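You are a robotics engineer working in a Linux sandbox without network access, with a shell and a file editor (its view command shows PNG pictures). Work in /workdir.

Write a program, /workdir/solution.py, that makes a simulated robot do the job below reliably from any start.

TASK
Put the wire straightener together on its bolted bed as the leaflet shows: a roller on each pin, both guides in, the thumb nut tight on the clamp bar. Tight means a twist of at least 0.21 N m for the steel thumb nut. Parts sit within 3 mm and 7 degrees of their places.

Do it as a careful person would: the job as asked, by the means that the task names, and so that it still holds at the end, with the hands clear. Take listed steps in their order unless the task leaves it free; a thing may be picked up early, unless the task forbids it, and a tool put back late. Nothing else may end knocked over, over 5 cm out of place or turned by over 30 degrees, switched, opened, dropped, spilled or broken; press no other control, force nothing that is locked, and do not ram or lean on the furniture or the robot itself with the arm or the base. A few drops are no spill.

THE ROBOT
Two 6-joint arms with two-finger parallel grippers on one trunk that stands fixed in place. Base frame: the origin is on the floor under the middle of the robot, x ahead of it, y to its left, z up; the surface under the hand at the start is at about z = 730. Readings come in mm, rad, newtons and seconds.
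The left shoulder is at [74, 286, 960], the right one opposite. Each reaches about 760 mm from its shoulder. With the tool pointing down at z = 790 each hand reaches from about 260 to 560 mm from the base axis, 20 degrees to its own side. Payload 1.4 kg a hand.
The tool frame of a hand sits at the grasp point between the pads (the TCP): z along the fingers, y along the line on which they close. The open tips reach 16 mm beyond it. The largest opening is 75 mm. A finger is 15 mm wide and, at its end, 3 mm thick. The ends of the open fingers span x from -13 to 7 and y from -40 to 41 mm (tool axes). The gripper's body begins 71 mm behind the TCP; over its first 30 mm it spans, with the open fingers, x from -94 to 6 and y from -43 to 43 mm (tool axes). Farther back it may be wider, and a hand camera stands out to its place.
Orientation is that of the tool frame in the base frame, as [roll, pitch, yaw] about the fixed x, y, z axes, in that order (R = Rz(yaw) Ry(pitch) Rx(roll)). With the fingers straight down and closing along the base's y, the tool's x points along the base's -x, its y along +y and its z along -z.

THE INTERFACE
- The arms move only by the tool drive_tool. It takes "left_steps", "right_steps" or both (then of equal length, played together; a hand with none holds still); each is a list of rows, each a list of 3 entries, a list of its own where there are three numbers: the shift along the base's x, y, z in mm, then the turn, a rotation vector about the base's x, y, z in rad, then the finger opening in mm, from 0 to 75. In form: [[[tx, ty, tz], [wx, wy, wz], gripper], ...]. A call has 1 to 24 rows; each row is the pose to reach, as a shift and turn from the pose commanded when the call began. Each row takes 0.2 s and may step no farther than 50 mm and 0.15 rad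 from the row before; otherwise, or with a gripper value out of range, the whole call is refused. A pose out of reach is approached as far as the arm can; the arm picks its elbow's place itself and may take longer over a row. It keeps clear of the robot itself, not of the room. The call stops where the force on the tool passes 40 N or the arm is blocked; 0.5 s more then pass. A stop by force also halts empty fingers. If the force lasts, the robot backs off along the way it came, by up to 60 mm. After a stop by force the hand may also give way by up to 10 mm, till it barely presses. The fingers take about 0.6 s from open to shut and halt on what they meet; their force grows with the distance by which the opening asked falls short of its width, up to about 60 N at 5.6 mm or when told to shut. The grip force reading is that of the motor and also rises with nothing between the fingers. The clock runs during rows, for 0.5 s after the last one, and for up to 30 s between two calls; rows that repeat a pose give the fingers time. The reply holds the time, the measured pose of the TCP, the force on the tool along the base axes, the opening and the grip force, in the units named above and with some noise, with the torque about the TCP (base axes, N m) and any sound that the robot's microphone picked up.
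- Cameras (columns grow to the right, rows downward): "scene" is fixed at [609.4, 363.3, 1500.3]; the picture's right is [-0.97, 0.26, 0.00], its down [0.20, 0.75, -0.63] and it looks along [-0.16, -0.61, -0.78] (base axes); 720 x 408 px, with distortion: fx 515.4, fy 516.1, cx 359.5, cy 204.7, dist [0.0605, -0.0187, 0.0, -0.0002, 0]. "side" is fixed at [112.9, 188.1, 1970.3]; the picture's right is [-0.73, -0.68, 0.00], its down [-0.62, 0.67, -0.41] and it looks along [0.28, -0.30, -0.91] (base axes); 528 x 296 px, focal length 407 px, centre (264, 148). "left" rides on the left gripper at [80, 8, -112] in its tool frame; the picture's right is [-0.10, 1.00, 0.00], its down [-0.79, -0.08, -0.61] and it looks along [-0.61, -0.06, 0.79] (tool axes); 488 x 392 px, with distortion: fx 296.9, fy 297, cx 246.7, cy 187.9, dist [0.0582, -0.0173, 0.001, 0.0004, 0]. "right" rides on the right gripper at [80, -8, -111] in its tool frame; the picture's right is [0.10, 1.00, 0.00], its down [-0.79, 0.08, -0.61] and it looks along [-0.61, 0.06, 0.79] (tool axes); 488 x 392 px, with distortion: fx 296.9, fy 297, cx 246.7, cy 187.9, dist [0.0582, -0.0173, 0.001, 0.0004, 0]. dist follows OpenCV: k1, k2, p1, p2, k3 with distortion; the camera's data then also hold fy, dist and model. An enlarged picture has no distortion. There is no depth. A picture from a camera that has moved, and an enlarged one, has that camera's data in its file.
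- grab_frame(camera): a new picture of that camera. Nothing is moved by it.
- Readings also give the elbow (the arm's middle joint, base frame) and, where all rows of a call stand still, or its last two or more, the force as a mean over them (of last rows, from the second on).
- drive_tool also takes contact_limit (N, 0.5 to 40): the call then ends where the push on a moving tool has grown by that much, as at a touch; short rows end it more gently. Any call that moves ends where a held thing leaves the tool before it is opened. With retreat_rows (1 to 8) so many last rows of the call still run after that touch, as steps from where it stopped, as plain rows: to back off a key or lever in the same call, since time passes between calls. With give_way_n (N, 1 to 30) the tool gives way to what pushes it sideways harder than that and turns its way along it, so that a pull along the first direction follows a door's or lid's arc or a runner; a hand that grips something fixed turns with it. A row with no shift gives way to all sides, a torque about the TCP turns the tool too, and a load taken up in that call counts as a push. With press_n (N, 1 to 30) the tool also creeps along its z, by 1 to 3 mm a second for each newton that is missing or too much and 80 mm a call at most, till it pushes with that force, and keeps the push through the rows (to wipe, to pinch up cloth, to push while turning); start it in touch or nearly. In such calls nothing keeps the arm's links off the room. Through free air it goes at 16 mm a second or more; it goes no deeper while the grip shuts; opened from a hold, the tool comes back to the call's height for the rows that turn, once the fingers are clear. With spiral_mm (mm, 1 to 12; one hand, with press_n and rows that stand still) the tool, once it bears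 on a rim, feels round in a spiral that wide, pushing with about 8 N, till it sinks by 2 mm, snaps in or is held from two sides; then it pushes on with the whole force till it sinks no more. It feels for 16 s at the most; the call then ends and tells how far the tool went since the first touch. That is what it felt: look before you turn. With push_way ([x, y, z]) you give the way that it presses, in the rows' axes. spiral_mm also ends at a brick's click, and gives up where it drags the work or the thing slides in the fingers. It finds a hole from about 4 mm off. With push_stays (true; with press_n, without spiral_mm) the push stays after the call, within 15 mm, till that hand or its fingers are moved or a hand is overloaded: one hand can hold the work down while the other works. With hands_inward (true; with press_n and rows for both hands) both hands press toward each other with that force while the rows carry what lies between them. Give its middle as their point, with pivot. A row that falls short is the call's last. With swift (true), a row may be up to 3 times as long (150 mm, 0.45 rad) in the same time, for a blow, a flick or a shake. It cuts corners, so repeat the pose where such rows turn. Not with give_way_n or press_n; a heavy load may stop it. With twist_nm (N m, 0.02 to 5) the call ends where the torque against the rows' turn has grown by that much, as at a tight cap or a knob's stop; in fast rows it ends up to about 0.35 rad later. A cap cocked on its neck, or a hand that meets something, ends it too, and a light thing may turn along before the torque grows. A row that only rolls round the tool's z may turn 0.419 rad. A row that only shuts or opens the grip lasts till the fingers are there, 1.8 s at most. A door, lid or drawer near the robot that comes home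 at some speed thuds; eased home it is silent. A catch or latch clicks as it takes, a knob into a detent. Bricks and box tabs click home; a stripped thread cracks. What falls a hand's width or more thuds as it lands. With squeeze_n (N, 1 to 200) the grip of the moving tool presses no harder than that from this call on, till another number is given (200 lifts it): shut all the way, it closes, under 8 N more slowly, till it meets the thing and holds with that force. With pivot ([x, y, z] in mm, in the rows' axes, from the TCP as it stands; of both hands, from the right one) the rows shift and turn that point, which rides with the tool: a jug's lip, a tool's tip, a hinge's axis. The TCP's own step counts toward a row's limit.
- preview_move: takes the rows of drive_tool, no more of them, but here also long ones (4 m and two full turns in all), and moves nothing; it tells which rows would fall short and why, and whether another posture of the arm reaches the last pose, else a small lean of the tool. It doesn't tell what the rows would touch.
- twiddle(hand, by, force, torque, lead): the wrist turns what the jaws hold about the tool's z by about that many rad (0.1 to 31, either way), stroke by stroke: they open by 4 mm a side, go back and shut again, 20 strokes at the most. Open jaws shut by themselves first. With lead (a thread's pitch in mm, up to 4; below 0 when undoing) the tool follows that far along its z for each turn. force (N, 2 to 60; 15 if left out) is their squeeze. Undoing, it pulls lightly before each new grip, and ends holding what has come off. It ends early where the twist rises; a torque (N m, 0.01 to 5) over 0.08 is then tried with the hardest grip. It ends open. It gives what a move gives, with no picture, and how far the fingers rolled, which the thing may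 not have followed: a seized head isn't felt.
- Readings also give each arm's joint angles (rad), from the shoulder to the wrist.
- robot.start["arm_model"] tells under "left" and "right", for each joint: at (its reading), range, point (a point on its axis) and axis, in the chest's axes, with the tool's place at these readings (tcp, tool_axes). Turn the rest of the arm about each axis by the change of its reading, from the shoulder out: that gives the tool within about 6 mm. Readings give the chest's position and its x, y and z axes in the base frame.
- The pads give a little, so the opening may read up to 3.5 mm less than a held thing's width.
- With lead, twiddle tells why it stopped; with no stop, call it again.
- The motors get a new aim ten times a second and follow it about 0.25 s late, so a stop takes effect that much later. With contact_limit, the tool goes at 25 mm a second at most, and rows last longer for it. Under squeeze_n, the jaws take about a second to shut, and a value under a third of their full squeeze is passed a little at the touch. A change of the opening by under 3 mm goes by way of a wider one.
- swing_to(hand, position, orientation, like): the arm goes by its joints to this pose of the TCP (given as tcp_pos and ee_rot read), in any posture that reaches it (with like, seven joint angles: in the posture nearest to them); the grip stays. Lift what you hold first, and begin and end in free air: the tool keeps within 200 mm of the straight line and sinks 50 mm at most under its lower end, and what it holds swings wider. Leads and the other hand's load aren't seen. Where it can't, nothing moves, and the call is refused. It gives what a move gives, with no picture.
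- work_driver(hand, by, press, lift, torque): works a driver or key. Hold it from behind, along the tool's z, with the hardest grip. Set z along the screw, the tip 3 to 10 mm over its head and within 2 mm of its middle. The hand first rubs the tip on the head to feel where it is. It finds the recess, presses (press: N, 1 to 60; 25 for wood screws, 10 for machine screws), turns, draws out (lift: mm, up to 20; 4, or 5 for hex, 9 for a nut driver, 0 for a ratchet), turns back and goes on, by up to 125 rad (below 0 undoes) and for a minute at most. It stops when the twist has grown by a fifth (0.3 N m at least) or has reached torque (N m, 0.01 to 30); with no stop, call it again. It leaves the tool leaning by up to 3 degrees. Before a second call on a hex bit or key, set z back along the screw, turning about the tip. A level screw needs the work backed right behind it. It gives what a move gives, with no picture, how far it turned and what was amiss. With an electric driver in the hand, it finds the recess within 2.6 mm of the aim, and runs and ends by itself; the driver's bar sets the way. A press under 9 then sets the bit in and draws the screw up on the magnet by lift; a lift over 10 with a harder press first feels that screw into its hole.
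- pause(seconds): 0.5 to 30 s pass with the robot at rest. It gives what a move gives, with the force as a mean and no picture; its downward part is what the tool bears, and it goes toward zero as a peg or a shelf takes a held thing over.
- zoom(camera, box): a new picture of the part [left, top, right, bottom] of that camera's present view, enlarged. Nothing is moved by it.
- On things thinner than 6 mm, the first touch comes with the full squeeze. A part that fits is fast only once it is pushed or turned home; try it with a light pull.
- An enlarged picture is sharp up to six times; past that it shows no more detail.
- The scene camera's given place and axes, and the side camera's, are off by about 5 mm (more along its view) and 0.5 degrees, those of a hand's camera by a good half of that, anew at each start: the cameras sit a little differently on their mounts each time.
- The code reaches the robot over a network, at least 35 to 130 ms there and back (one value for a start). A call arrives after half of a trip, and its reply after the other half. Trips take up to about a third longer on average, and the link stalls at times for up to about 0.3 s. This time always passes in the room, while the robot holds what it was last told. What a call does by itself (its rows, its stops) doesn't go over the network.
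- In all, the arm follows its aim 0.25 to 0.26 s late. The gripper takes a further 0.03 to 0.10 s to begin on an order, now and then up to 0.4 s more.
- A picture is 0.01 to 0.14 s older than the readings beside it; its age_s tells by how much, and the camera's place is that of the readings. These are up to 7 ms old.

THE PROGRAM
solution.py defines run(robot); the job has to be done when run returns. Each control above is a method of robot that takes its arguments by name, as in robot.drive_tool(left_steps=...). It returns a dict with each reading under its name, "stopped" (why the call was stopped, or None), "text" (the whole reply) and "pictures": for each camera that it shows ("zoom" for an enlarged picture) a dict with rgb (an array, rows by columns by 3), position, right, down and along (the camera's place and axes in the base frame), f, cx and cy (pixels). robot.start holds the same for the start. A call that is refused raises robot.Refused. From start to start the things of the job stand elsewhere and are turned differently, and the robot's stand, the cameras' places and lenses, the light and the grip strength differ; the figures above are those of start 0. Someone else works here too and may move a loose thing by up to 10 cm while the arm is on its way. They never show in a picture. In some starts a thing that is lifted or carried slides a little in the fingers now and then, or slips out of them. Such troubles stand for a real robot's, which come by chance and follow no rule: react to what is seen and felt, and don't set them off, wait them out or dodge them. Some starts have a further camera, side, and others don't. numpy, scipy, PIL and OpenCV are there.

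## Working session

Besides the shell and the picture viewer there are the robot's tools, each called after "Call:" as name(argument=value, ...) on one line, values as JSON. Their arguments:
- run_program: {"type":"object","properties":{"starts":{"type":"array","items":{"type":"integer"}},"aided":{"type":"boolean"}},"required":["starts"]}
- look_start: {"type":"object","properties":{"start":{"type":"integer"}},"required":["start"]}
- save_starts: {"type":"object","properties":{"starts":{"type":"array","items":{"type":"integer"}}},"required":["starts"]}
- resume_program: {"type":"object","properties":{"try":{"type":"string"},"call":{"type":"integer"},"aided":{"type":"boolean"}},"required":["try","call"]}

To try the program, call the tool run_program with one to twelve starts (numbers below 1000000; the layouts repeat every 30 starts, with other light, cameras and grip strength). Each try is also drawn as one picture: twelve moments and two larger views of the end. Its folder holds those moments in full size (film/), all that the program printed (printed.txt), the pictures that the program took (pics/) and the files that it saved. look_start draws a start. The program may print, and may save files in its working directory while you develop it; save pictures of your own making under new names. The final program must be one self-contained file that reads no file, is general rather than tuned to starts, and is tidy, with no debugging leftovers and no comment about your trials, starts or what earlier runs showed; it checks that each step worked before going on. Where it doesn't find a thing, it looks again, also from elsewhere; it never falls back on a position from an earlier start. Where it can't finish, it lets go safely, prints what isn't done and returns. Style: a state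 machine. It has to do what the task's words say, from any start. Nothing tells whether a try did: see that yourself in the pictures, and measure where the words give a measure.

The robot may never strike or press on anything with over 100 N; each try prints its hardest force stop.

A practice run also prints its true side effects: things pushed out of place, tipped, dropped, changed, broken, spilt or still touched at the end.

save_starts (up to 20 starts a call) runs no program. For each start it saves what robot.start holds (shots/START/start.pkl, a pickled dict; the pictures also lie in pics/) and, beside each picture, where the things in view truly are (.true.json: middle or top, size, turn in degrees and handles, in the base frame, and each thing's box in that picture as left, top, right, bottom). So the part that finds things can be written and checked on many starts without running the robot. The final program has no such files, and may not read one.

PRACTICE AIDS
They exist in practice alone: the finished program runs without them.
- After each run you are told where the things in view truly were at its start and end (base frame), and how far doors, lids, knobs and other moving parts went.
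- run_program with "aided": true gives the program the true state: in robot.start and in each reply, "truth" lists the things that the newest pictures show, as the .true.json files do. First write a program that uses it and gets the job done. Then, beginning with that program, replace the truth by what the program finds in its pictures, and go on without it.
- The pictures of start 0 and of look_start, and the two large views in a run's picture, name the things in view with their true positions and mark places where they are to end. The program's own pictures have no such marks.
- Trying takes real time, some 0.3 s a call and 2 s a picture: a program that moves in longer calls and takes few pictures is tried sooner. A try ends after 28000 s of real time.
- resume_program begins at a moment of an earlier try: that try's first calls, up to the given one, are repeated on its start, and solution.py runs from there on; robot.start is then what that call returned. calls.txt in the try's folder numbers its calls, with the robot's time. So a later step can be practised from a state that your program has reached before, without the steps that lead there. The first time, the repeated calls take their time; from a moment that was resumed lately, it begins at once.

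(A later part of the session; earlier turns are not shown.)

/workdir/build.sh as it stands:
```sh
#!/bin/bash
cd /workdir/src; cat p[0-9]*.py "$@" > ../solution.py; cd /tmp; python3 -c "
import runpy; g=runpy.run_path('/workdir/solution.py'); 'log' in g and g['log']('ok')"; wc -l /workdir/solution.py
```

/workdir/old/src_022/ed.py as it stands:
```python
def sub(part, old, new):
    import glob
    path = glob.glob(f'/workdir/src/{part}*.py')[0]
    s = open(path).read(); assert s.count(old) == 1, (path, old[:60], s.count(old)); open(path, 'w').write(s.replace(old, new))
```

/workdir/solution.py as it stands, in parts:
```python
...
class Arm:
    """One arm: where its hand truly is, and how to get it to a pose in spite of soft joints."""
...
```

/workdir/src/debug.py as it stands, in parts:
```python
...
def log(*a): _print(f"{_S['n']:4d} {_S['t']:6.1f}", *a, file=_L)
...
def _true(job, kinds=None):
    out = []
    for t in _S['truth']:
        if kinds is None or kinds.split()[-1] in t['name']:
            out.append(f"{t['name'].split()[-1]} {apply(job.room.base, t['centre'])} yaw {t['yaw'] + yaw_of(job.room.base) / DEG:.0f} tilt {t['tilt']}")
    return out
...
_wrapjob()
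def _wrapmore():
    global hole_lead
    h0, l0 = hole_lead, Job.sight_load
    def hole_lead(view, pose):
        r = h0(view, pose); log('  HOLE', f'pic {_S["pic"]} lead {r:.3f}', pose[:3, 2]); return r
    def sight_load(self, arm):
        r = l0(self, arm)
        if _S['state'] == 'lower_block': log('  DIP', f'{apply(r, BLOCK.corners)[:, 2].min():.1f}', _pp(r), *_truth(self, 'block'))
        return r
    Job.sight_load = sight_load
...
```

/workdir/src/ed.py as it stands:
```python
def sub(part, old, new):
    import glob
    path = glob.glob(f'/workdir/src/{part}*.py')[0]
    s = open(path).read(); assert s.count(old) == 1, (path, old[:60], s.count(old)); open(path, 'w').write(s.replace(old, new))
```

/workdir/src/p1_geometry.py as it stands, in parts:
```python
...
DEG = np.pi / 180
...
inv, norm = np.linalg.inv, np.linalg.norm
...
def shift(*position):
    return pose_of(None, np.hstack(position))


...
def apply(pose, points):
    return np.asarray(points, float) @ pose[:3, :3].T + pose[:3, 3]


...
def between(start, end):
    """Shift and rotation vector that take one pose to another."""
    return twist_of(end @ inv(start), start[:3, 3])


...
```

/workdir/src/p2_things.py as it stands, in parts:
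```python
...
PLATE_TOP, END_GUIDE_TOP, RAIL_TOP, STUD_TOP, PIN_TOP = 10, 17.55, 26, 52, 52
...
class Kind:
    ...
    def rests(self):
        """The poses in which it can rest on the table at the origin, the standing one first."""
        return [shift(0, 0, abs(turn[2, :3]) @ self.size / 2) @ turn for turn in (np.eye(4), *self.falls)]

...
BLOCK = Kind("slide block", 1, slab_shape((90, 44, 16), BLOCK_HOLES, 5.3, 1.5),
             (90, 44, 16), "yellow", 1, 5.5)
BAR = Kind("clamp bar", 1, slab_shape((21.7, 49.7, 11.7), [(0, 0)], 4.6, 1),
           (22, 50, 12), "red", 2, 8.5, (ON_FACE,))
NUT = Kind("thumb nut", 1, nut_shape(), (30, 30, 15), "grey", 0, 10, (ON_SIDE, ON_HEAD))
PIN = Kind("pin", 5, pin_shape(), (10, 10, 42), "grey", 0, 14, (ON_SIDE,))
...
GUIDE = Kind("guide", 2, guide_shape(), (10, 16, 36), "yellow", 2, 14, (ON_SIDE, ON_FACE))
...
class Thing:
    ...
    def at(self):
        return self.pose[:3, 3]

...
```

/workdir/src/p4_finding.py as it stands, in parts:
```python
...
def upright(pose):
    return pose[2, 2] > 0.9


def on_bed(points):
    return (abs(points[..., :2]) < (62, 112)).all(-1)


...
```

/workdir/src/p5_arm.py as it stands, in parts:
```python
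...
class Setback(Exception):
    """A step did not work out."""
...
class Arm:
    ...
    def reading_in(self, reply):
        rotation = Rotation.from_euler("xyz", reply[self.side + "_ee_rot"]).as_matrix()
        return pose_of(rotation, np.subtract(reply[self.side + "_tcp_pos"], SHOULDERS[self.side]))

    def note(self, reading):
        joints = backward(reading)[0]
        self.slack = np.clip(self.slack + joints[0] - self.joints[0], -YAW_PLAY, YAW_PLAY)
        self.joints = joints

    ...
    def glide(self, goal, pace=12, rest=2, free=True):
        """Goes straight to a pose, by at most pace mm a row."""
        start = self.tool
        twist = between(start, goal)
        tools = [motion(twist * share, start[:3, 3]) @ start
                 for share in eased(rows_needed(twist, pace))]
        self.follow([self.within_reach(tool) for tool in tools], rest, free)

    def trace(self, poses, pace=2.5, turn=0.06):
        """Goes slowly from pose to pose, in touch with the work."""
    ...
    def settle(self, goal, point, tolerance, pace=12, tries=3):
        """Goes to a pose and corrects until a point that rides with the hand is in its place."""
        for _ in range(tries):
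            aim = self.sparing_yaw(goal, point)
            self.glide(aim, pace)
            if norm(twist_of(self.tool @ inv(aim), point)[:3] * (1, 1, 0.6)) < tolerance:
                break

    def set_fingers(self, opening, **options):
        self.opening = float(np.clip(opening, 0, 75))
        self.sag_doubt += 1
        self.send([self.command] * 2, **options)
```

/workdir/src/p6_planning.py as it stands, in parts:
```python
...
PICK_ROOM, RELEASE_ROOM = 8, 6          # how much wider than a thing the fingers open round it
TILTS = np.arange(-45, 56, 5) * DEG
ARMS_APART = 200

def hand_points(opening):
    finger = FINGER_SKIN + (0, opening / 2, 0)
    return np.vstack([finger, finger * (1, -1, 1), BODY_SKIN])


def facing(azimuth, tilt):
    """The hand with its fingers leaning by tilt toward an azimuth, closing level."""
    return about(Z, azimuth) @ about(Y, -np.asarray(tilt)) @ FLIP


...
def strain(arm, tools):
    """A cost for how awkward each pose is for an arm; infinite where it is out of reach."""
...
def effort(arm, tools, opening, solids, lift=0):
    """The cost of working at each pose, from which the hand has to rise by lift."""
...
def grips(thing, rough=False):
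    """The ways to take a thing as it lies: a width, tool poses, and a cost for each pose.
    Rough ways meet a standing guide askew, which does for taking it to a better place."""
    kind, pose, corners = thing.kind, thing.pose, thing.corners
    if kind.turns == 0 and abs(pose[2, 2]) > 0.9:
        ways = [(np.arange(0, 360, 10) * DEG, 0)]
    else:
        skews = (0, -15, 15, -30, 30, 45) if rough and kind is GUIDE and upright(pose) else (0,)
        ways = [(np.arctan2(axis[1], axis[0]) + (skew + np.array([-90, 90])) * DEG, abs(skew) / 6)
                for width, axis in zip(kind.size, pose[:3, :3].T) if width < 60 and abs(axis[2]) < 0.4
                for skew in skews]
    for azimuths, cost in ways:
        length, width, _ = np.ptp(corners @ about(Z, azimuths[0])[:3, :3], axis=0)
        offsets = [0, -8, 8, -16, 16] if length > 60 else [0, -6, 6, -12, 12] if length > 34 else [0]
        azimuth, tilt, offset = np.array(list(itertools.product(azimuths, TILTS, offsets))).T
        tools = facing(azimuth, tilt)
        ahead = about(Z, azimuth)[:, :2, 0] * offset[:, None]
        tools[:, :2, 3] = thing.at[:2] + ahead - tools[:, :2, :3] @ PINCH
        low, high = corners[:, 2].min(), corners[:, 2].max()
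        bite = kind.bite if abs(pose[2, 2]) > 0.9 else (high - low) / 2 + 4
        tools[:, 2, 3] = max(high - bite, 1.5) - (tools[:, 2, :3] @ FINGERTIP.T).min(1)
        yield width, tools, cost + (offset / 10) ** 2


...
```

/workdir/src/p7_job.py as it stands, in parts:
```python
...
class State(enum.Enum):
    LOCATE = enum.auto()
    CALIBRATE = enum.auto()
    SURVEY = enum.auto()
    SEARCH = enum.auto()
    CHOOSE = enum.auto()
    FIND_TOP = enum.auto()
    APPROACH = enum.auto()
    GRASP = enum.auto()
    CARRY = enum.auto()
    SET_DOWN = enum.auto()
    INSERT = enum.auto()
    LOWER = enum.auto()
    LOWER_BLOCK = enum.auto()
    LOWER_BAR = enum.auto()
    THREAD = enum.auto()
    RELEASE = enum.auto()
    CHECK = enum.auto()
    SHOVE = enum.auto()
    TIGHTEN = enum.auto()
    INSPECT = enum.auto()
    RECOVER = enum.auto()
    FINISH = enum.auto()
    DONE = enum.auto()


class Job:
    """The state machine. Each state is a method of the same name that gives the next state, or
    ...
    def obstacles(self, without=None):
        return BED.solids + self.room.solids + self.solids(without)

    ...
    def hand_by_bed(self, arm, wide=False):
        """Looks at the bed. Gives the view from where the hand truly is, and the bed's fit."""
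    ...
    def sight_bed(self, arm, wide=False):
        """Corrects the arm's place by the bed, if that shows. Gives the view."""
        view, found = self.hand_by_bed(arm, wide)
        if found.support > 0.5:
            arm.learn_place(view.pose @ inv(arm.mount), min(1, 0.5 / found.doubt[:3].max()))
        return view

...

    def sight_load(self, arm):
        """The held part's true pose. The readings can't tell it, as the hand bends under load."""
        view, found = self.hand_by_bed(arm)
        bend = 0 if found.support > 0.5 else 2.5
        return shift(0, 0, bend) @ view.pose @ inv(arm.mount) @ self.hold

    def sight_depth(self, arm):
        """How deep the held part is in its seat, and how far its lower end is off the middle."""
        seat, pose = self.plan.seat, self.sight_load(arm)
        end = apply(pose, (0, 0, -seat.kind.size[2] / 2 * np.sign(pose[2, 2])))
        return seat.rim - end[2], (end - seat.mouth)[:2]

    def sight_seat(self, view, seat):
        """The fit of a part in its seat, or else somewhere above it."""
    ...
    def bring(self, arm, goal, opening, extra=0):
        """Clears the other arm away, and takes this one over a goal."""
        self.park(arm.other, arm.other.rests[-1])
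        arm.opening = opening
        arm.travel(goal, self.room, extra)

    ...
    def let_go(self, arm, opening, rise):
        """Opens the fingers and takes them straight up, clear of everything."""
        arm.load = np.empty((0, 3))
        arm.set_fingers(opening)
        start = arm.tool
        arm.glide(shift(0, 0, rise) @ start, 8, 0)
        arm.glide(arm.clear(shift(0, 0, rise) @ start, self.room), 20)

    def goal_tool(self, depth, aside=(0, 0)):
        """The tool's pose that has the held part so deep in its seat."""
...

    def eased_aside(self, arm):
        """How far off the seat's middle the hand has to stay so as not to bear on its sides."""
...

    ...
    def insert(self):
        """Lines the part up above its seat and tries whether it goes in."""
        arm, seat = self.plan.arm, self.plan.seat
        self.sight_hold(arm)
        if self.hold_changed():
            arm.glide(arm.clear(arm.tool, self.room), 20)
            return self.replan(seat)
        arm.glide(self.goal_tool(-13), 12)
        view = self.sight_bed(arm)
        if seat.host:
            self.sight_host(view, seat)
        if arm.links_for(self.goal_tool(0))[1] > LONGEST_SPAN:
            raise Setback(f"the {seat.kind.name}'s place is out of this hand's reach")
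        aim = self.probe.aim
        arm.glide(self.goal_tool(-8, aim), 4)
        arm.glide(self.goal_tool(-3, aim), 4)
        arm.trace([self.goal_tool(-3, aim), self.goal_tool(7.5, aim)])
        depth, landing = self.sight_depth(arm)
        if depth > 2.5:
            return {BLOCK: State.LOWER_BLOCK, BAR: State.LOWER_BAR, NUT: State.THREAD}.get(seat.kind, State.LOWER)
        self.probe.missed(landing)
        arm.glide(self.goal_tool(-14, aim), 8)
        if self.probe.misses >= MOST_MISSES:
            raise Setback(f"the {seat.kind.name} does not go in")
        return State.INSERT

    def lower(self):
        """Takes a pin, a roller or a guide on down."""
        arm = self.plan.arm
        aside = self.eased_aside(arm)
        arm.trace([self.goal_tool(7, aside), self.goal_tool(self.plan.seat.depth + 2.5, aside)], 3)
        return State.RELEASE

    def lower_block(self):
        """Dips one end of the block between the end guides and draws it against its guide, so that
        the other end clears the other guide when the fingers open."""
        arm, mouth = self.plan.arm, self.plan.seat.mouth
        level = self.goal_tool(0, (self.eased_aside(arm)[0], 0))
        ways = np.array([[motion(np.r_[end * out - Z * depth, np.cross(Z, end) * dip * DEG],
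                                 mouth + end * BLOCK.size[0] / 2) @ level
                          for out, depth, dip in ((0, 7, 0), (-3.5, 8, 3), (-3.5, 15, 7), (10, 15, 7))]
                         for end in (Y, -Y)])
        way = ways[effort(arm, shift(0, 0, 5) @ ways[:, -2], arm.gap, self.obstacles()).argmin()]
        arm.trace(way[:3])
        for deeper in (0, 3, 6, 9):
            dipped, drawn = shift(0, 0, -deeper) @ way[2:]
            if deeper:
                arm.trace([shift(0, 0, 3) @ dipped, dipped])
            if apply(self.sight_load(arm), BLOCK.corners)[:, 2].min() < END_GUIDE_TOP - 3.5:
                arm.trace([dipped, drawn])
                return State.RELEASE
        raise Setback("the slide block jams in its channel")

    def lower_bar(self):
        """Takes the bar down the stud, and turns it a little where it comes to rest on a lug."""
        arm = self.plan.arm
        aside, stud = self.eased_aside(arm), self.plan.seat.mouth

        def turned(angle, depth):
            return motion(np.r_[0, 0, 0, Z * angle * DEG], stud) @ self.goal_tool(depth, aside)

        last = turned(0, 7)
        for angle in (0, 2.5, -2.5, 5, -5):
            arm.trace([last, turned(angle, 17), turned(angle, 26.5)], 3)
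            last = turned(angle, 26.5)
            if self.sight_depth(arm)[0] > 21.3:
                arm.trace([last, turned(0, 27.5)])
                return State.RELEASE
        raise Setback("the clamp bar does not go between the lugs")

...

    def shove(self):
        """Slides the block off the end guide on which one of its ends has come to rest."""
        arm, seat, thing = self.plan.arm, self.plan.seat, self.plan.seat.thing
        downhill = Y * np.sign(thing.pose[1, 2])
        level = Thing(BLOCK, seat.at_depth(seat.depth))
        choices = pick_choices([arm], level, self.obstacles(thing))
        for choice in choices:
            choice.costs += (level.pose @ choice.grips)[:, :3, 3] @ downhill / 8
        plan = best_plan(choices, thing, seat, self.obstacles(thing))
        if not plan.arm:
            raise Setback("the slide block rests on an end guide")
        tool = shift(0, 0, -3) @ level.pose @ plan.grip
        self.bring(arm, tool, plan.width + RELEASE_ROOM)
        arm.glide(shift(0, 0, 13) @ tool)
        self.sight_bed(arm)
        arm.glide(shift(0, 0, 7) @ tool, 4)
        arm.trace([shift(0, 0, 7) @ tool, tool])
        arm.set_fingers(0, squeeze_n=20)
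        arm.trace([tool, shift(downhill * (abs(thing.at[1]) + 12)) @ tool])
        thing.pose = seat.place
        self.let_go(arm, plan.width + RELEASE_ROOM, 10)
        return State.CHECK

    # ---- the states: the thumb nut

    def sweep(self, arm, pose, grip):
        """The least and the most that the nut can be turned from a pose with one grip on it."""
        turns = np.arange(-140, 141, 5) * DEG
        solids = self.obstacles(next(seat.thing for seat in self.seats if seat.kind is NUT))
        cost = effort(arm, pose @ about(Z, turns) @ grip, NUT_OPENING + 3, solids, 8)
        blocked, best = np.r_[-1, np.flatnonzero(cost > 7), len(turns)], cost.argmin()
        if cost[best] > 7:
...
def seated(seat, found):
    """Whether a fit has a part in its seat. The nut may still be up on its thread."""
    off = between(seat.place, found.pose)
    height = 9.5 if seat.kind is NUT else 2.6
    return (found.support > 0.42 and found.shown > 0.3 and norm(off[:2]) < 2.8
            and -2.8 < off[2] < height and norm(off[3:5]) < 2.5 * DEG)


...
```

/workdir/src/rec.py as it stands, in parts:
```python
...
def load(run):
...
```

```bash
cd /workdir; cat > /tmp/e2.py <<'E'
import sys,re;sys.path.insert(0,'/workdir/src')
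from ed import sub
s=open('/workdir/src/p7_job.py').read()
a=s.index('    def lower_block(self):'); b=s.index('    def lower_bar(self):')
s=s[:a]+s[b:]
a=s.index('    def shove(self):'); b=s.index('    # ---- the states: the thumb nut')
s=s[:a]+'''    def shove(self):
        """With shut fingers, pushes the block off the end guide on which one end of it rests."""
        seat, block = self.plan.seat, self.plan.seat.thing
        downhill = Y * np.sign(block.pose[1, 2])
        tools = facing(*np.array(list(itertools.product(AZIMUTHS, TILTS))).T)
        fingers = np.einsum("nij,pj->npi", tools[:, :3, :3], hand_points(0))
        fingers[..., 2] -= fingers[..., 2].min(1, keepdims=True)
        lead = (fingers @ downhill).max(1, where=fingers[..., 2] < 12, initial=-99)
        tools[:, :3, 3] = seat.pose[:3, 3] - downhill * (BLOCK.size[0] / 2 + lead[:, None])
        tools[:, 0, 3] -= tools[:, 0, :3] @ FINGERTIP[:2].mean(0)
        tools[:, 2, 3] = END_GUIDE_TOP + 4.5 - (tools[:, 2, :3] @ FINGERTIP.T).min(1)
        starts, ends = shift(downhill * (block.at @ downhill - 9)) @ tools, shift(downhill * 11) @ tools
        costs = np.array([effort(arm, starts, 0, self.obstacles(), 20) + strain(arm, ends)
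                          + 2 * (arm is not self.plan.arm) for arm in self.arms])
        if np.isinf(costs.min()):
            raise Setback("the slide block rests on an end guide")
        which, best = np.unravel_index(costs.argmin(), costs.shape)
        arm, start, end = self.arms[which], starts[best], ends[best]
        self.plan.arm = arm
        self.bring(arm, start, 0.0)
        arm.glide(shift(0, 0, 22) @ start)
        self.sight_bed(arm)
        arm.settle(start, apply(start, PINCH), 1.5, 6, 2)
        arm.trace([start, end])
        arm.trace([end, shift(downhill * -8) @ tools[best]], 4)
        block.pose = seat.place
        self.let_go(arm, 0, 15)
        arm.set_fingers(75)
        return State.CHECK

'''+s[b:]
open('/workdir/src/p7_job.py','w').write(s)
sub('p7','    LOWER_BLOCK = enum.auto()\n','')
sub('p7','{BLOCK: State.LOWER_BLOCK, BAR: State.LOWER_BAR, NUT: State.THREAD}','{BAR: State.LOWER_BAR, NUT: State.THREAD}')
sub('p7','"""Takes a pin, a roller or a guide on down."""','"""Takes the part on down."""')
sub('p7','''    def sight_load(self, arm):
        """The held part's true pose. The readings can't tell it, as the hand bends under load."""
        view, found = self.hand_by_bed(arm)
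        bend = 0 if found.support > 0.5 else 2.5
        return shift(0, 0, bend) @ view.pose @ inv(arm.mount) @ self.hold

    def sight_depth(self, arm):
        """How deep the held part is in its seat, and how far its lower end is off the middle."""
        seat, pose = self.plan.seat, self.sight_load(arm)
''','''    def sight_depth(self, arm):
        """How deep the held part is in its seat, and how far its lower end is off the middle.
        The readings can't tell that, as the hand bends under load."""
        view, found = self.hand_by_bed(arm)
        bend = 0 if found.support > 0.5 else 2.5
        seat, pose = self.plan.seat, shift(0, 0, bend) @ view.pose @ inv(arm.mount) @ self.hold
''')
sub('p7','''    height = 9.5 if seat.kind is NUT else 2.6
    return (found.support > 0.42 and found.shown > 0.3 and norm(off[:2]) < 2.8
''','''    aside, height = (3.5, 11) if seat.kind is NUT else (2.8, 2.6)
    return (found.support > 0.42 and found.shown > 0.3 and norm(off[:2]) < aside
''')
sub('p6','TILTS = np.arange(-45, 56, 5) * DEG\n','AZIMUTHS, TILTS = np.arange(0, 360, 10) * DEG, np.arange(-45, 56, 5) * DEG\n')
sub('p6','ways = [(np.arange(0, 360, 10) * DEG, 0)]','ways = [(AZIMUTHS, 0)]')
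d=open('/workdir/src/debug.py').read()
d=d.replace("h0, l0 = hole_lead, Job.sight_load","h0 = hole_lead")
a=d.index("    def sight_load(self, arm):"); b=d.index("_wrapmore()\ndef run")
d=d[:a]+d[b:]
open('/workdir/src/debug.py','w').write(d)
E
python3 /tmp/e2.py; cat > src/x_block.py <<'E'
CAP = 420
def prepare(job):
    job.seats = job.seats[:1]
    job.tight = True
    rng = np.random.default_rng(int(abs(job.robot.start['left_tcp_pos'][0]) * 10))
    off = rng.choice([-4, -2, -1.2, 1.2, 2, 4])
    def lower(self):
        arm = self.plan.arm
        aside = self.eased_aside(arm) * (1, 0) + (0, off); log('  X off', off)
        arm.trace([self.goal_tool(5, aside * (1, 0)), self.goal_tool(5, aside), self.goal_tool(self.plan.seat.depth + 2.5, aside)], 3)
        return State.RELEASE
    Job.lower = lower
    Job.inspect = lambda self: State.FINISH
E
./build.sh debug.py x_block.py; cat /tmp/plan_a.txt /tmp/plan_b.txt | cut -c1-330
```

```text
2287 /workdir/solution.py
0 blo:r25>25/4 bar:r30>30/2 nut:r30>30/1 pin:r25>25/1 pin:r15>15/0 pin:r15>15/0 pin:r10>10/0 pin:r20>20/0 rol:r25>25/1 rol:r15>15/0 rol:r15>15/0 rol:r10>10/0 rol:r20>20/0 gui:r10>10/1 gui:l30>30/2 sweep r 30 110
1 blo:l20>20/3 bar:r30>30/2 nut:r20>20/0 pin:r15>15/0 pin:r15>15/0 pin:r10>10/0 pin:r10>10/0 pin:r10>10/0 rol:r15>15/0 rol:r10>10/0 rol:r15>15/0 rol:r20>20/0 rol:r15>15/1 gui:r10>10/0 gui:r20>20/1 sweep r 10 230
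2 blo:r25>25/4 bar:r40>40/5 nut:r25>25/1 pin:r20>20/0 pin:r15>15/0 pin:r15>15/0 pin:r10>10/0 pin:r20>20/0 rol:r20>20/0 rol:r15>15/0 rol:r15>15/0 rol:r10>10/0 rol:r20>20/0 gui:r10>10/0 gui:r35>35/3 sweep r 30 110
3 blo:l30>30/5 bar:l35>35/3 nut:l30>30/1 pin:r20>20/0 pin:r15>15/0 pin:r15>15/0 pin:r10>10/0 pin:r20>20/0 rol:r20>20/0 rol:r15>15/0 rol:r15>15/0 rol:r10>10/0 rol:r20>20/1 gui:r10>10/1 gui:r35>35/2 sweep r 30 110
4 blo:l45>45/6 bar:r25>25/2 nut:r25>25/0 pin:r20>20/0 pin:r15>15/0 pin:r10>10/0 pin:r10>10/0 pin:r15>15/0 rol:r20>20/0 rol:r15>15/0 rol:r15>15/0 rol:r10>10/0 rol:r35>35/3 gui:r10>10/1 gui:l15>15/0 sweep r 30 130
5 blo:l50>50/9 bar:r50>50/8 nut:r35>35/2 pin:r30>30/1 pin:r25>25/0 pin:r20>20/0 pin:r15>15/0 pin:r30>30/1 rol:r30>30/1 rol:r25>25/1 rol:r20>20/1 rol:r30>30/1 rol:r30>30/2 gui:r15>15/2 gui:l30>30/3 sweep r 40 90
6 [blo l w44 50>50 69,266->-110,210 /16 0s] blo:r50>50/8 bar:r40>40/4 nut:r35>35/2 pin:r30>30/1 pin:r25>25/1 pin:r25>25/0 pin:r20>20/0 pin:r30>30/1 rol:r30>30/1 rol:r25>25/1 rol:r25>25/1 rol:r35>35/2 rol:r45>45/4 gui:r20>20/0 [gui l w16 55>55 121,42->10,270 /14 1s] gui:l25>25/1 sweep r 40 80
10 [blo l w44 5>5 16,176->-170,150 /4 1s] blo:r10>10/4 bar:r-25>-25/7 nut:r20>20/0 pin:r15>15/0 pin:r10>10/0 pin:r10>10/0 pin:r10>10/0 pin:r15>15/0 rol:r15>15/0 rol:r10>10/0 rol:r10>10/0 rol:r25>25/0 rol:r25>25/1 gui:r10>10/0 gui:r45>45/5 sweep r 15 150
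11 blo:l20>20/3 bar:r40>40/5 nut:r20>20/0 pin:r15>15/0 pin:r15>15/0 pin:r10>10/0 pin:r10>10/0 pin:r15>15/0 rol:r15>15/0 rol:r10>10/0 rol:r15>15/0 rol:r10>10/0 rol:r25>25/1 gui:r10>10/0 gui:r25>25/2 sweep r 20 160
12 blo:l35>35/6 [bar r w50 45>45 -151,-385->-140,240 /6 1s] bar:l35>35/3 nut:r30>30/1 pin:r25>25/1 pin:r20>20/0 pin:r15>15/0 pin:r10>10/0 pin:r25>25/0 rol:r25>25/1 rol:r20>20/0 rol:r15>15/0 rol:r10>10/0 rol:r30>30/1 gui:r10>10/1 gui:l20>20/1 sweep r 35 110
13 blo:r40>40/9 bar:r40>40/3 nut:r35>35/2 pin:r30>30/1 pin:r25>25/0 pin:r20>20/0 pin:r20>20/0 pin:r30>30/1 rol:r30>30/1 rol:r25>25/1 rol:r25>25/1 rol:r20>20/0 rol:r30>30/1 gui:r15>15/1 gui:r45>45/12 sweep r 40 90
14 blo:r45>45/13 bar:r40>40/3 nut:r35>35/2 pin:r30>30/1 pin:r25>25/1 pin:r25>25/0 pin:r20>20/0 pin:r30>30/1 rol:r30>30/1 rol:r25>25/1 rol:r25>25/1 rol:r20>20/0 rol:r30>30/1 gui:r55>55/9 [gui r w16 55>55 -26,-414->-230,30 /12 1s] gui:l20>20/1 sweep r 40 80
15 [blo l w44 20>20 7,226->-170,270 /8 1s] blo:r45>45/6 bar:r35>35/4 nut:r35>35/1 pin:r30>30/1 pin:r25>25/0 pin:r20>20/0 pin:r15>15/0 pin:r25>25/1 rol:r30>30/1 rol:r25>25/0 rol:r20>20/1 rol:r15>15/0 rol:r40>40/3 gui:r25>25/1 gui:l20>20/1 sweep r 40 90
16 [blo l w44 15>15 -40,191->-110,240 /7 1s] blo:r40>40/6 bar:r35>35/3 nut:r30>30/1 pin:r25>25/1 pin:r20>20/0 pin:r20>20/0 pin:r15>15/0 pin:r25>25/0 rol:r25>25/1 rol:r20>20/0 rol:r20>20/0 rol:r15>15/0 rol:r30>30/1 gui:r15>15/0 [gui l w13 55>55 119,104->-200,0 /9 1s] gui:l25>25/1 sweep r 40 105
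```

Call:
run_program(starts=[9,3,10,13,19], aided=true)

```text
start 9: the program ran to its end; ended at 164 s after 90 calls; force stops 0; side effects: none; picture: runs/024_start9/film.png
truly, at the start (base frame, mm): slide block middle [267.0, 68.0, 738.0], turned -158.0 degrees; axle pin middle [438.0, 26.0, 763.0], turned -43.0 degrees; grooved roller middle [648.0, -26.0, 737.0], turned -38.0 degrees; axle pin middle [464.0, 53.0, 763.0], turned -43.0 degrees; grooved roller middle [523.0, 19.0, 737.0], turned 55.0 degrees; axle pin middle [490.0, 81.0, 763.0], turned -43.0 degrees; grooved roller middle [684.0, 72.0, 737.0], turned -122.0 degrees; axle pin middle [516.0, 109.0, 763.0], turned -43.0 degrees; grooved roller middle [489.0, -45.0, 737.0], turned 82.0 degrees; axle pin middle [542.0, 136.0, 763.0], turned -43.0 degrees; grooved roller middle [312.0, -14.0, 737.0], turned 118.0 degrees; wire guide middle [399.0, 115.0, 748.0], turned -115.0 degrees; wire guide middle [621.0, 102.0, 748.0], turned 109.0 degrees; clamp bar middle [586.0, -67.0, 736.0], turned -173.0 degrees; steel thumb nut middle [270.0, 237.0, 737.0], turned -95.0 degrees; pin rack middle [490.0, 81.0, 743.0], turned -43.0 degrees
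truly, at the end (base frame, mm): slide block middle [419.0, 249.0, 748.0], turned -45.0 degrees; axle pin middle [438.0, 26.0, 763.0], turned -43.0 degrees; grooved roller middle [648.0, -26.0, 737.0], turned -38.0 degrees; axle pin middle [464.0, 53.0, 763.0], turned -43.0 degrees; grooved roller middle [523.0, 19.0, 737.0], turned 55.0 degrees; axle pin middle [490.0, 81.0, 763.0], turned -43.0 degrees; grooved roller middle [684.0, 72.0, 737.0], turned -122.0 degrees; axle pin middle [516.0, 109.0, 763.0], turned -43.0 degrees; grooved roller middle [489.0, -45.0, 737.0], turned 82.0 degrees; axle pin middle [542.0, 136.0, 763.0], turned -43.0 degrees; grooved roller middle [312.0, -14.0, 737.0], turned 118.0 degrees; wire guide middle [399.0, 115.0, 748.0], turned -115.0 degrees; wire guide middle [621.0, 102.0, 748.0], turned 109.0 degrees; clamp bar middle [586.0, -67.0, 736.0], turned -173.0 degrees; steel thumb nut middle [270.0, 237.0, 737.0], turned -95.0 degrees; green reel middle [173.0, 449.0, 740.0], turned -45.0 degrees

start 3: the program ran to its end; ended at 178 s after 114 calls; force stops 0; side effects: none; picture: runs/024_start3/film.png
truly, at the start (base frame, mm): slide block middle [490.0, 196.0, 738.0], turned 35.0 degrees; axle pin middle [401.0, -220.0, 763.0], turned -93.0 degrees; grooved roller middle [431.0, 57.0, 737.0], turned -86.0 degrees; axle pin middle [439.0, -222.0, 763.0], turned -93.0 degrees; grooved roller middle [425.0, -154.0, 737.0], turned -127.0 degrees; axle pin middle [476.0, -224.0, 763.0], turned -93.0 degrees; grooved roller middle [532.0, -350.0, 737.0], turned 98.0 degrees; axle pin middle [514.0, -226.0, 763.0], turned -93.0 degrees; grooved roller middle [306.0, -259.0, 737.0], turned 4.0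 degrees; axle pin middle [552.0, -228.0, 763.0], turned -93.0 degrees; grooved roller middle [403.0, -7.0, 737.0], turned -56.0 degrees; wire guide middle [600.0, -278.0, 748.0], turned -119.0 degrees; wire guide middle [326.0, 8.0, 748.0], turned 48.0 degrees; clamp bar middle [235.0, -166.0, 736.0], turned 4.0 degrees; steel thumb nut middle [267.0, -74.0, 737.0], turned 90.0 degrees; pin rack middle [476.0, -224.0, 743.0], turned -93.0 degrees
truly, at the end (base frame, mm): slide block middle [523.0, -20.0, 748.0], turned -90.0 degrees; axle pin middle [401.0, -220.0, 763.0], turned -93.0 degrees; grooved roller middle [431.0, 57.0, 737.0], turned -86.0 degrees; axle pin middle [439.0, -222.0, 763.0], turned -93.0 degrees; grooved roller middle [425.0, -154.0, 737.0], turned -127.0 degrees; axle pin middle [476.0, -224.0, 763.0], turned -93.0 degrees; grooved roller middle [532.0, -350.0, 737.0], turned 98.0 degrees; axle pin middle [514.0, -226.0, 763.0], turned -93.0 degrees; grooved roller middle [306.0, -259.0, 737.0], turned 4.0 degrees; axle pin middle [552.0, -228.0, 763.0], turned -93.0 degrees; grooved roller middle [403.0, -7.0, 737.0], turned -56.0 degrees; wire guide middle [600.0, -278.0, 748.0], turned -119.0 degrees; wire guide middle [326.0, 8.0, 748.0], turned 48.0 degrees; clamp bar middle [235.0, -166.0, 736.0], turned 4.0 degrees; steel thumb nut middle [267.0, -74.0, 737.0], turned 90.0 degrees; brown reel box inner wall middle [268.0, 530.0, 731.0], turned to -0.0 degrees (shut 90.0, open 0.0)
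truly, parts that move: brown reel box inner wall turns from 90 (shut) to 0 (open) degrees: -0 at the start, -0 to -0 on the way, -0 at the end; brown reel box wall top turns from 90 (shut) to 0 (open) degrees: -0 at the start, -0 to -0 on the way, -0 at the end

start 10: the program ran to its end; ended at 198 s after 114 calls; force stops 0; side effects: none; picture: runs/024_start10/film.png
truly, at the start (base frame, mm): slide block middle [484.0, 156.0, 738.0], turned 156.0 degrees; axle pin middle [350.0, -185.0, 763.0], turned -109.0 degrees; grooved roller middle [244.0, -187.0, 737.0], turned 76.0 degrees; axle pin middle [386.0, -198.0, 763.0], turned -109.0 degrees; grooved roller middle [580.0, -91.0, 737.0], turned 1.0 degrees; axle pin middle [422.0, -210.0, 763.0], turned -109.0 degrees; grooved roller middle [625.0, -324.0, 737.0], turned 81.0 degrees; axle pin middle [458.0, -223.0, 763.0], turned -109.0 degrees; grooved roller middle [394.0, -303.0, 737.0], turned -171.0 degrees; axle pin middle [494.0, -235.0, 763.0], turned -109.0 degrees; grooved roller middle [545.0, -343.0, 737.0], turned 147.0 degrees; wire guide middle [319.0, -43.0, 748.0], turned 176.0 degrees; wire guide middle [326.0, -410.0, 748.0], turned 37.0 degrees; clamp bar middle [203.0, -315.0, 736.0], turned 9.0 degrees; steel thumb nut middle [574.0, -202.0, 737.0], turned 97.0 degrees; pin rack middle [422.0, -210.0, 743.0], turned -109.0 degrees
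truly, at the end (base frame, mm): slide block middle [473.0, -21.0, 748.0], turned -90.0 degrees; axle pin middle [350.0, -185.0, 763.0], turned -109.0 degrees; grooved roller middle [244.0, -187.0, 737.0], turned 76.0 degrees; axle pin middle [386.0, -198.0, 763.0], turned -109.0 degrees; grooved roller middle [580.0, -91.0, 737.0], turned 1.0 degrees; axle pin middle [422.0, -210.0, 763.0], turned -109.0 degrees; grooved roller middle [625.0, -324.0, 737.0], turned 81.0 degrees; axle pin middle [458.0, -223.0, 763.0], turned -109.0 degrees; grooved roller middle [394.0, -303.0, 737.0], turned -171.0 degrees; axle pin middle [494.0, -235.0, 763.0], turned -109.0 degrees; grooved roller middle [545.0, -343.0, 737.0], turned 147.0 degrees; wire guide middle [319.0, -43.0, 748.0], turned 176.0 degrees; wire guide middle [326.0, -410.0, 748.0], turned 37.0 degrees; clamp bar middle [203.0, -315.0, 736.0], turned 9.0 degrees; steel thumb nut middle [574.0, -202.0, 737.0], turned 97.0 degrees; brown reel box right front ear middle [275.0, 413.0, 731.0], turned to -0.0 degrees (shut 90.0, open 0.0)
truly, parts that move: brown reel box right front ear turns from 90 (shut) to 0 (open) degrees: -0 at the start, -0 to -0 on the way, -0 at the end

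start 13: the program ran to its end; ended at 152 s after 93 calls; force stops 0; side effects: none; picture: runs/024_start13/film.png
truly, at the start (base frame, mm): slide block middle [506.0, 179.0, 738.0], turned -128.0 degrees; axle pin middle [439.0, -187.0, 763.0], turned -93.0 degrees; grooved roller middle [393.0, -119.0, 737.0], turned -134.0 degrees; axle pin middle [477.0, -188.0, 763.0], turned -93.0 degrees; grooved roller middle [397.0, -290.0, 737.0], turned -140.0 degrees; axle pin middle [515.0, -190.0, 763.0], turned -93.0 degrees; grooved roller middle [302.0, -46.0, 737.0], turned 173.0 degrees; axle pin middle [553.0, -192.0, 763.0], turned -93.0 degrees; grooved roller middle [415.0, -355.0, 737.0], turned 135.0 degrees; axle pin middle [591.0, -193.0, 763.0], turned -93.0 degrees; grooved roller middle [467.0, -61.0, 737.0], turned 97.0 degrees; wire guide middle [535.0, -250.0, 748.0], turned -29.0 degrees; wire guide middle [667.0, -180.0, 748.0], turned -2.0 degrees; clamp bar middle [370.0, 26.0, 736.0], turned -5.0 degrees; steel thumb nut middle [467.0, 69.0, 737.0], turned -109.0 degrees; pin rack middle [515.0, -190.0, 743.0], turned -93.0 degrees
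truly, at the end (base frame, mm): slide block middle [573.0, -20.0, 748.0], turned -90.0 degrees; axle pin middle [439.0, -187.0, 763.0], turned -93.0 degrees; grooved roller middle [393.0, -119.0, 737.0], turned -134.0 degrees; axle pin middle [477.0, -188.0, 763.0], turned -93.0 degrees; grooved roller middle [397.0, -290.0, 737.0], turned -140.0 degrees; axle pin middle [515.0, -190.0, 763.0], turned -93.0 degrees; grooved roller middle [302.0, -46.0, 737.0], turned 173.0 degrees; axle pin middle [553.0, -192.0, 763.0], turned -93.0 degrees; grooved roller middle [415.0, -355.0, 737.0], turned 135.0 degrees; axle pin middle [591.0, -193.0, 763.0], turned -93.0 degrees; grooved roller middle [467.0, -61.0, 737.0], turned 97.0 degrees; wire guide middle [535.0, -250.0, 748.0], turned -29.0 degrees; wire guide middle [667.0, -180.0, 748.0], turned -2.0 degrees; clamp bar middle [370.0, 26.0, 736.0], turned -5.0 degrees; steel thumb nut middle [467.0, 69.0, 737.0], turned -109.0 degrees; brown reel box inner wall middle [318.0, 530.0, 731.0], turned to -0.0 degrees (shut 90.0, open 0.0)
truly, parts that move: brown reel box inner wall turns from 90 (shut) to 0 (open) degrees: -0 at the start, -0 to -0 on the way, -0 at the end; brown reel box right front ear turns from 90 (shut) to 0 (open) degrees: -0 at the start, -0 to -0 on the way, -0 at the end

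start 19: the program ran to its end; ended at 155 s after 86 calls; force stops 0; side effects: none; picture: runs/024_start19/film.png
truly, at the start (base frame, mm): slide block middle [294.0, 131.0, 738.0], turned 104.0 degrees; axle pin middle [288.0, -179.0, 763.0], turned -97.0 degrees; grooved roller middle [311.0, -358.0, 737.0], turned -59.0 degrees; axle pin middle [326.0, -184.0, 763.0], turned -97.0 degrees; grooved roller middle [585.0, -166.0, 737.0], turned -39.0 degrees; axle pin middle [364.0, -189.0, 763.0], turned -97.0 degrees; grooved roller middle [467.0, -320.0, 737.0], turned 75.0 degrees; axle pin middle [401.0, -194.0, 763.0], turned -97.0 degrees; grooved roller middle [219.0, -337.0, 737.0], turned 23.0 degrees; axle pin middle [439.0, -199.0, 763.0], turned -97.0 degrees; grooved roller middle [558.0, -316.0, 737.0], turned 116.0 degrees; wire guide middle [315.0, -127.0, 748.0], turned 126.0 degrees; wire guide middle [423.0, 121.0, 748.0], turned -55.0 degrees; clamp bar middle [299.0, 9.0, 736.0], turned -50.0 degrees; steel thumb nut middle [187.0, -264.0, 737.0], turned 109.0 degrees; pin rack middle [364.0, -189.0, 743.0], turned -97.0 degrees
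truly, at the end (base frame, mm): slide block middle [473.0, -21.0, 748.0], turned -90.0 degrees; axle pin middle [288.0, -179.0, 763.0], turned -97.0 degrees; grooved roller middle [311.0, -358.0, 737.0], turned -59.0 degrees; axle pin middle [326.0, -184.0, 763.0], turned -97.0 degrees; grooved roller middle [585.0, -166.0, 737.0], turned -39.0 degrees; axle pin middle [364.0, -189.0, 763.0], turned -97.0 degrees; grooved roller middle [467.0, -320.0, 737.0], turned 75.0 degrees; axle pin middle [401.0, -194.0, 763.0], turned -97.0 degrees; grooved roller middle [219.0, -337.0, 737.0], turned 23.0 degrees; axle pin middle [439.0, -199.0, 763.0], turned -97.0 degrees; grooved roller middle [558.0, -316.0, 737.0], turned 116.0 degrees; wire guide middle [315.0, -127.0, 748.0], turned 126.0 degrees; wire guide middle [423.0, 121.0, 748.0], turned -55.0 degrees; clamp bar middle [299.0, 9.0, 736.0], turned -50.0 degrees; steel thumb nut middle [187.0, -264.0, 737.0], turned 109.0 degrees; brown reel box inner wall middle [218.0, 530.0, 731.0], turned to -0.0 degrees (shut 90.0, open 0.0)
truly, parts that move: brown reel box inner wall turns from 90 (shut) to 0 (open) degrees: -0 at the start, -0 to -0 on the way, -0 at the end
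```

```bash
cd /workdir; for s in 9 3 10 13 19; do echo "== $s"; grep -h "PLAN\|DEPTH\|SEAT\|SHOVE\|X off\|SETBACK\|END\|TEXT" runs/024_start$s/log.txt | cut -c1-170; done; tail -n3 /tmp/plan_a.txt /tmp/plan_b.txt | cut -c1-330
```

```text
== 9
  34   55.9   PLAN slide block left cost 4.0 width 44 pick (-232.9 -21.4 27.6 yaw -24 lean 10.0) place (2.9 -0.1 45.5 yaw 90 lean 10.0) seat
  54  113.4   DEPTH block try 0 aim [0. 0.] seen 0.5 [-2.3  0.3] kin 1.9 truth [-4.9  1.9 34. ] yaw -90 tilt 1
  62  122.5   DEPTH block try 1 aim [ 1.  -0.2] seen 5.0 [ 0.4 -2.1] kin 5.9 truth [-2.1 -0.9 29. ] yaw -90 tilt 1
  62  122.5   X off 2.0
  68  128.9   SEAT block pic 69 sup 0.69 shown 1.00 [-0.3 0.5 4.6 | 5.5 0.1 0.1] ev 63 False truth [-2.8  1.2 22. ] yaw -90 tilt 5
  71  132.0   SEAT block pic 72 sup 0.72 shown 1.00 [-0.4 1.2 5.1 | 5.2 0.0 0.2] ev 62 False truth [-2.8  1.2 22. ] yaw -90 tilt 5
  74  136.8   SEAT block pic 75 sup 0.70 shown 0.80 [-0.4 0.4 4.1 | 5.1 -0.3 0.1] ev 63 False truth [-2.8  1.2 22. ] yaw -90 tilt 5
  74  136.8 SHOVE cpu 28
  86  154.9   SEAT block pic 87 sup 0.72 shown 0.57 [-0.7 -0.1 0.5 | 0.1 -0.3 0.0] ev 47 True truth [-2.8  1.2 18. ] yaw -90 tilt 0
  90  163.5 END cpu 29
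== 3
  33   55.7   PLAN slide block left cost 4.8 width 44 pick (-33.3 214.0 27.9 yaw -145 lean 30.0) place (2.9 3.5 45.8 yaw 90 lean 30.0) seat
  53   99.4   DEPTH block try 0 aim [0. 0.] seen 0.2 [-1.   0.1] kin 1.5 truth [ 1.9 -6.5 34. ] yaw -90 tilt 1
  61  107.9   DEPTH block try 1 aim [ 0.7 -0. ] seen -0.2 [ 3.  -2.4] kin 2.0 truth [ 6.  -9.5 34. ] yaw -90 tilt 1
  69  116.9   DEPTH block try 2 aim [-0.3  1. ] seen -0.1 [ 1.5 -1.3] kin 1.0 truth [ 3.9 -8.5 34. ] yaw -90 tilt 1
  77  125.9   DEPTH block try 3 aim [-0.9  1.6] seen 0.0 [-1.6  1.2] kin 1.6 truth [ 0.9 -5.5 34. ] yaw -90 tilt 0
  85  134.1   DEPTH block try 4 aim [0. 1.] seen 4.6 [-0.4  1.2] kin 6.5 truth [ 1.9 -5.5 29. ] yaw -90 tilt 0
  85  134.1   X off -1.2
  91  139.9   SEAT block pic 92 sup 0.70 shown 0.69 [0.4 -1.1 4.7 | -4.9 1.4 -0.1] ev 36 False truth [ 2.9 -8.5 22. ] yaw -90 tilt 5
  94  143.2   SEAT block pic 95 sup 0.69 shown 0.74 [0.2 -1.7 4.5 | -5.2 -0.2 0.5] ev 54 False truth [ 2.9 -8.5 22. ] yaw -90 tilt 5
  97  147.7   SEAT block pic 98 sup 0.69 shown 0.79 [0.6 -2.0 3.8 | -5.1 -0.3 0.5] ev 54 False truth [ 2.9 -8.5 22. ] yaw -90 tilt 5
  97  147.7 SHOVE cpu 23
 109  165.9   SEAT block pic 110 sup 0.79 shown 0.38 [0.3 0.4 -0.6 | -0.5 0.6 -0.6] ev 28 True truth [ 2.9 -6.5 18. ] yaw -90 tilt 0
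 114  177.9 END cpu 23
== 10
  33   57.8   PLAN slide block left cost 5.4 width 44 pick (15.4 175.0 27.1 yaw 156 lean 5.0) place (-169.0 120.3 27.1 yaw -165 lean 5.0) STOPOVER
  51  102.2   PLAN slide block right cost 4.9 width 44 pick (-162.1 122.1 27.5 yaw -165 lean 10.0) place (2.9 8.1 45.5 yaw -90 lean 10.0) seat
  70  134.9   DEPTH block try 0 aim [0. 0.] seen -0.2 [-0.6  0.5] kin 0.9 truth [10.1 -4.8 34. ] yaw -90 tilt 0
  78  144.0   DEPTH block try 1 aim [ 0.8 -0.2] seen 0.5 [1.2 1.7] kin 2.8 truth [12.1 -2.8 33. ] yaw -90 tilt 2
  86  153.3   DEPTH block try 2 aim [ 0.2 -1.1] seen 3.1 [0.3 0.2] kin 5.0 truth [11.1 -4.8 31. ] yaw -90 tilt 1
  86  153.3   X off 2.0
  92  159.2   SEAT block pic 93 sup 0.69 shown 0.91 [0.3 3.6 4.1 | 4.7 0.2 -0.0] ev 62 False truth [11.1 -1.8 22. ] yaw -90 tilt 5
  95  164.9   SEAT block pic 96 sup 0.73 shown 0.79 [0.7 3.8 4.1 | 5.4 0.7 -0.1] ev 48 False truth [11.1 -1.8 22. ] yaw -90 tilt 5
  98  170.0   SEAT block pic 99 sup 0.69 shown 0.81 [-0.5 3.0 5.3 | 5.0 -0.5 -0.4] ev 58 False truth [11.1 -1.8 22. ] yaw -90 tilt 5
  98  170.0 SHOVE cpu 22
 110  188.8   SEAT block pic 111 sup 0.75 shown 0.43 [0.2 -0.6 0.2 | 0.3 -0.5 -0.2] ev 35 True truth [11.1 -5.8 18. ] yaw -90 tilt 0
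 114  198.3 END cpu 23
== 13
  33   56.0   PLAN slide block left cost 17.0 width 44 pick (-60.1 203.6 27.0 yaw -128 lean 25.0) place (2.9 6.3 44.9 yaw -90 lean 25.0) seat
  54   98.1   DEPTH block try 0 aim [0. 0.] seen -0.0 [ 1.3 -1.7] kin -0.5 truth [10.7 -3.3 34. ] yaw -90 tilt 1
  62  107.5   DEPTH block try 1 aim [-0.9  0.9] seen -0.4 [ 2.1 -1.5] kin -0.0 truth [11.7 -2.3 34. ] yaw -90 tilt 2
  70  116.3   DEPTH block try 2 aim [-1.9  1.6] seen 1.4 [ 3.2 -0.9] kin 2.1 truth [12.7 -2.3 33. ] yaw -90 tilt 2
  78  125.9   DEPTH block try 3 aim [-2.9  2. ] seen 5.3 [-0.6  1.1] kin 5.7 truth [ 8.7 -0.3 29. ] yaw -90 tilt 1
  78  125.9   X off 2.0
  88  140.2   SEAT block pic 89 sup 0.69 shown 0.72 [0.4 0.4 0.3 | -0.1 -0.1 0.1] ev 53 True truth [ 9.7 -1.3 18. ] yaw -90 tilt 0
  93  151.8 END cpu 22
== 19
  35   55.4   PLAN slide block left cost 8.9 width 44 pick (-171.3 129.7 27.4 yaw 103 lean 20.0) place (2.9 21.5 45.1 yaw -90 lean 20.0) seat
  56  107.5   DEPTH block try 0 aim [0. 0.] seen 8.1 [-0.3  0.9] kin 8.1 truth [-10.1  10.3  25. ] yaw -90 tilt 3
  56  107.5   X off 1.2
  66  122.0   SEAT block pic 67 sup 0.70 shown 0.82 [-0.1 0.8 4.4 | 5.4 -0.5 0.5] ev 63 False truth [-9.1 10.3 22. ] yaw -90 tilt 5
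  69  126.5   SEAT block pic 70 sup 0.67 shown 0.80 [-0.1 1.0 4.2 | 4.7 -0.4 -0.1] ev 51 False truth [-9.1 10.3 22. ] yaw -90 tilt 5
  69  126.5 SHOVE cpu 25
  81  144.1   SEAT block pic 82 sup 0.65 shown 0.65 [-0.2 -0.1 0.5 | 0.3 -0.3 0.3] ev 50 True truth [-9.1  8.3 18. ] yaw -90 tilt 0
  86  155.1 END cpu 26
==> /tmp/plan_a.txt <==
7 [blo l w44 35>35 85,175->-80,210 /10 0s] blo:r50>50/8 bar:r40>40/3 nut:r35>35/2 pin:r30>30/1 pin:r25>25/1 pin:r25>25/0 pin:r20>20/0 pin:r30>30/1 rol:r30>30/1 rol:r25>25/1 rol:r25>25/1 rol:r20>20/0 rol:r30>30/1 gui:r20>20/1 gui:r45>45/3 sweep r 45 100
8 [blo l w44 10>10 -16,226->-170,210 /4 1s] blo:r20>20/3 bar:r20>20/3 nut:r25>25/0 pin:r20>20/0 pin:r15>15/0 pin:r10>10/0 pin:r10>10/0 pin:r15>15/0 rol:r20>20/0 rol:r15>15/0 rol:r15>15/0 rol:r10>10/0 rol:r15>15/0 gui:r10>10/0 gui:l20>20/0 sweep r 30 130
9 blo:l15>15/4 bar:l50>50/7 nut:l10>10/0 pin:l10>10/0 pin:l10>10/0 pin:l10>10/0 pin:l15>15/0 pin:l15>15/0 rol:l15>15/0 rol:l20>20/0 rol:l20>20/1 rol:r45>45/3 rol:l50>50/6 gui:l10>10/1 gui:l35>35/3 sweep l 0 240

==> /tmp/plan_b.txt <==
17 blo:r20>20/4 bar:r25>25/1 nut:r25>25/0 pin:r15>15/0 pin:r15>15/0 pin:r10>10/0 pin:r10>10/0 pin:r15>15/0 rol:r15>15/0 rol:r15>15/0 rol:r25>25/1 rol:r5>5/1 rol:r35>35/2 gui:r10>10/0 gui:r25>25/1 sweep r 25 130
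18 [blo l w44 10>10 -130,112->-170,270 /8 1s] blo:r45>45/7 [bar r w50 40>40 -109,-395->-170,180 /7 1s] bar:r40>40/3 nut:r35>35/2 pin:r30>30/1 pin:r25>25/0 pin:r20>20/0 pin:r20>20/0 pin:r30>30/1 rol:r30>30/1 rol:r25>25/1 rol:r25>25/1 rol:r40>40/2 rol:r50>50/4 gui:r15>15/1 gui:l35>35/2 sweep r 40 90
19 [blo l w44 10>10 -184,161->-140,210 /4 1s] blo:r25>25/3 bar:r20>20/1 nut:r-20>-20/5 pin:r15>15/0 pin:r10>10/0 pin:r10>10/0 pin:r10>10/0 pin:r15>15/0 rol:r15>15/0 rol:r10>10/0 rol:r10>10/0 rol:r20>20/0 rol:r-10>-10/3 gui:r10>10/0 gui:r25>25/1 sweep r 20 150
```

```bash
cd /workdir; cat > src/x_drop.py <<'E'
CAP = 1000
def arrange_drops(job, drops, seed=0):
    """drops: indices of the carries in which the part is let fall"""
    rng = np.random.default_rng(int(abs(job.robot.start['left_tcp_pos'][0]) * 10) + seed)
    c0, s0, count = Job.carry, Arm.send, collections.Counter()
    def carry(self):
        seat = self.next_seat; count[seat] += 1
        if count[seat] > 1 or seat not in drops: return c0(self)
        def send(arm, aims, **k):
            Arm.send = s0
            cut = int(len(aims) * rng.uniform(0.15, 0.85)); log('  X DROP at row', cut, 'of', len(aims))
            rows = list(aims[:cut + 2]); steps = []
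            if len(rows) > 24: s0(arm, rows[:-24]); rows = rows[-24:]
            for i, row in enumerate(rows):
                t = between(arm.command, row); steps.append([t[:3].tolist(), t[3:].tolist(), 0 if i < len(rows) - 3 else self.plan.width + 9])
            try: arm.reply = arm.robot.drive_tool(**{arm.side + '_steps': steps})
            except arm.robot.Refused as e: log('  X refused', e); raise Setback('refused')
            arm.command = rows[-1]; arm.note(arm.reading_in(arm.reply)); arm.set_fingers(0)
            raise Setback('the held thing left the tool (test)')
        Arm.send = send
        return c0(self)
    Job.carry = carry
    r0 = Job.survey
    def survey(self):
        r = r0(self)
        for k in self.fallen: log('  X truth', *_true(self, k.name))
        return r
    Job.survey = survey
E
cat > src/x_drop1.py <<'E'
def prepare(job):
    pins = [s for s in job.seats if s.kind is PIN and not s.host]
    guides = [s for s in job.seats if s.kind is GUIDE]
    job.seats = pins + guides
    job.tight = True
    s0 = Job.survey
    def survey(self):
        r = s0(self)
        racked = [t for t in self.loose if t.kind is PIN and upright(t.pose) and t.at[2] > 26 and not on_bed(t.at)]
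        self.spare = getattr(self, 'spare', None) or [t.at for t in sorted(racked, key=lambda t: t.at[0])[:2]]
        for t in racked:
            if min(norm(t.at - p) for p in self.spare) < 10: t.kind = SPARE
        return r
    global SPARE
    SPARE = copy.copy(PIN); SPARE.name = 'spare'
    PIN.count = 5
    n0 = Job.note_finds
    Job.survey = survey
    arrange_drops(job, [pins[0], pins[2], *guides])
    Job.inspect = lambda self: State.FINISH
E
./build.sh debug.py x_drop.py x_drop1.py
```

```text
2322 /workdir/solution.py
```

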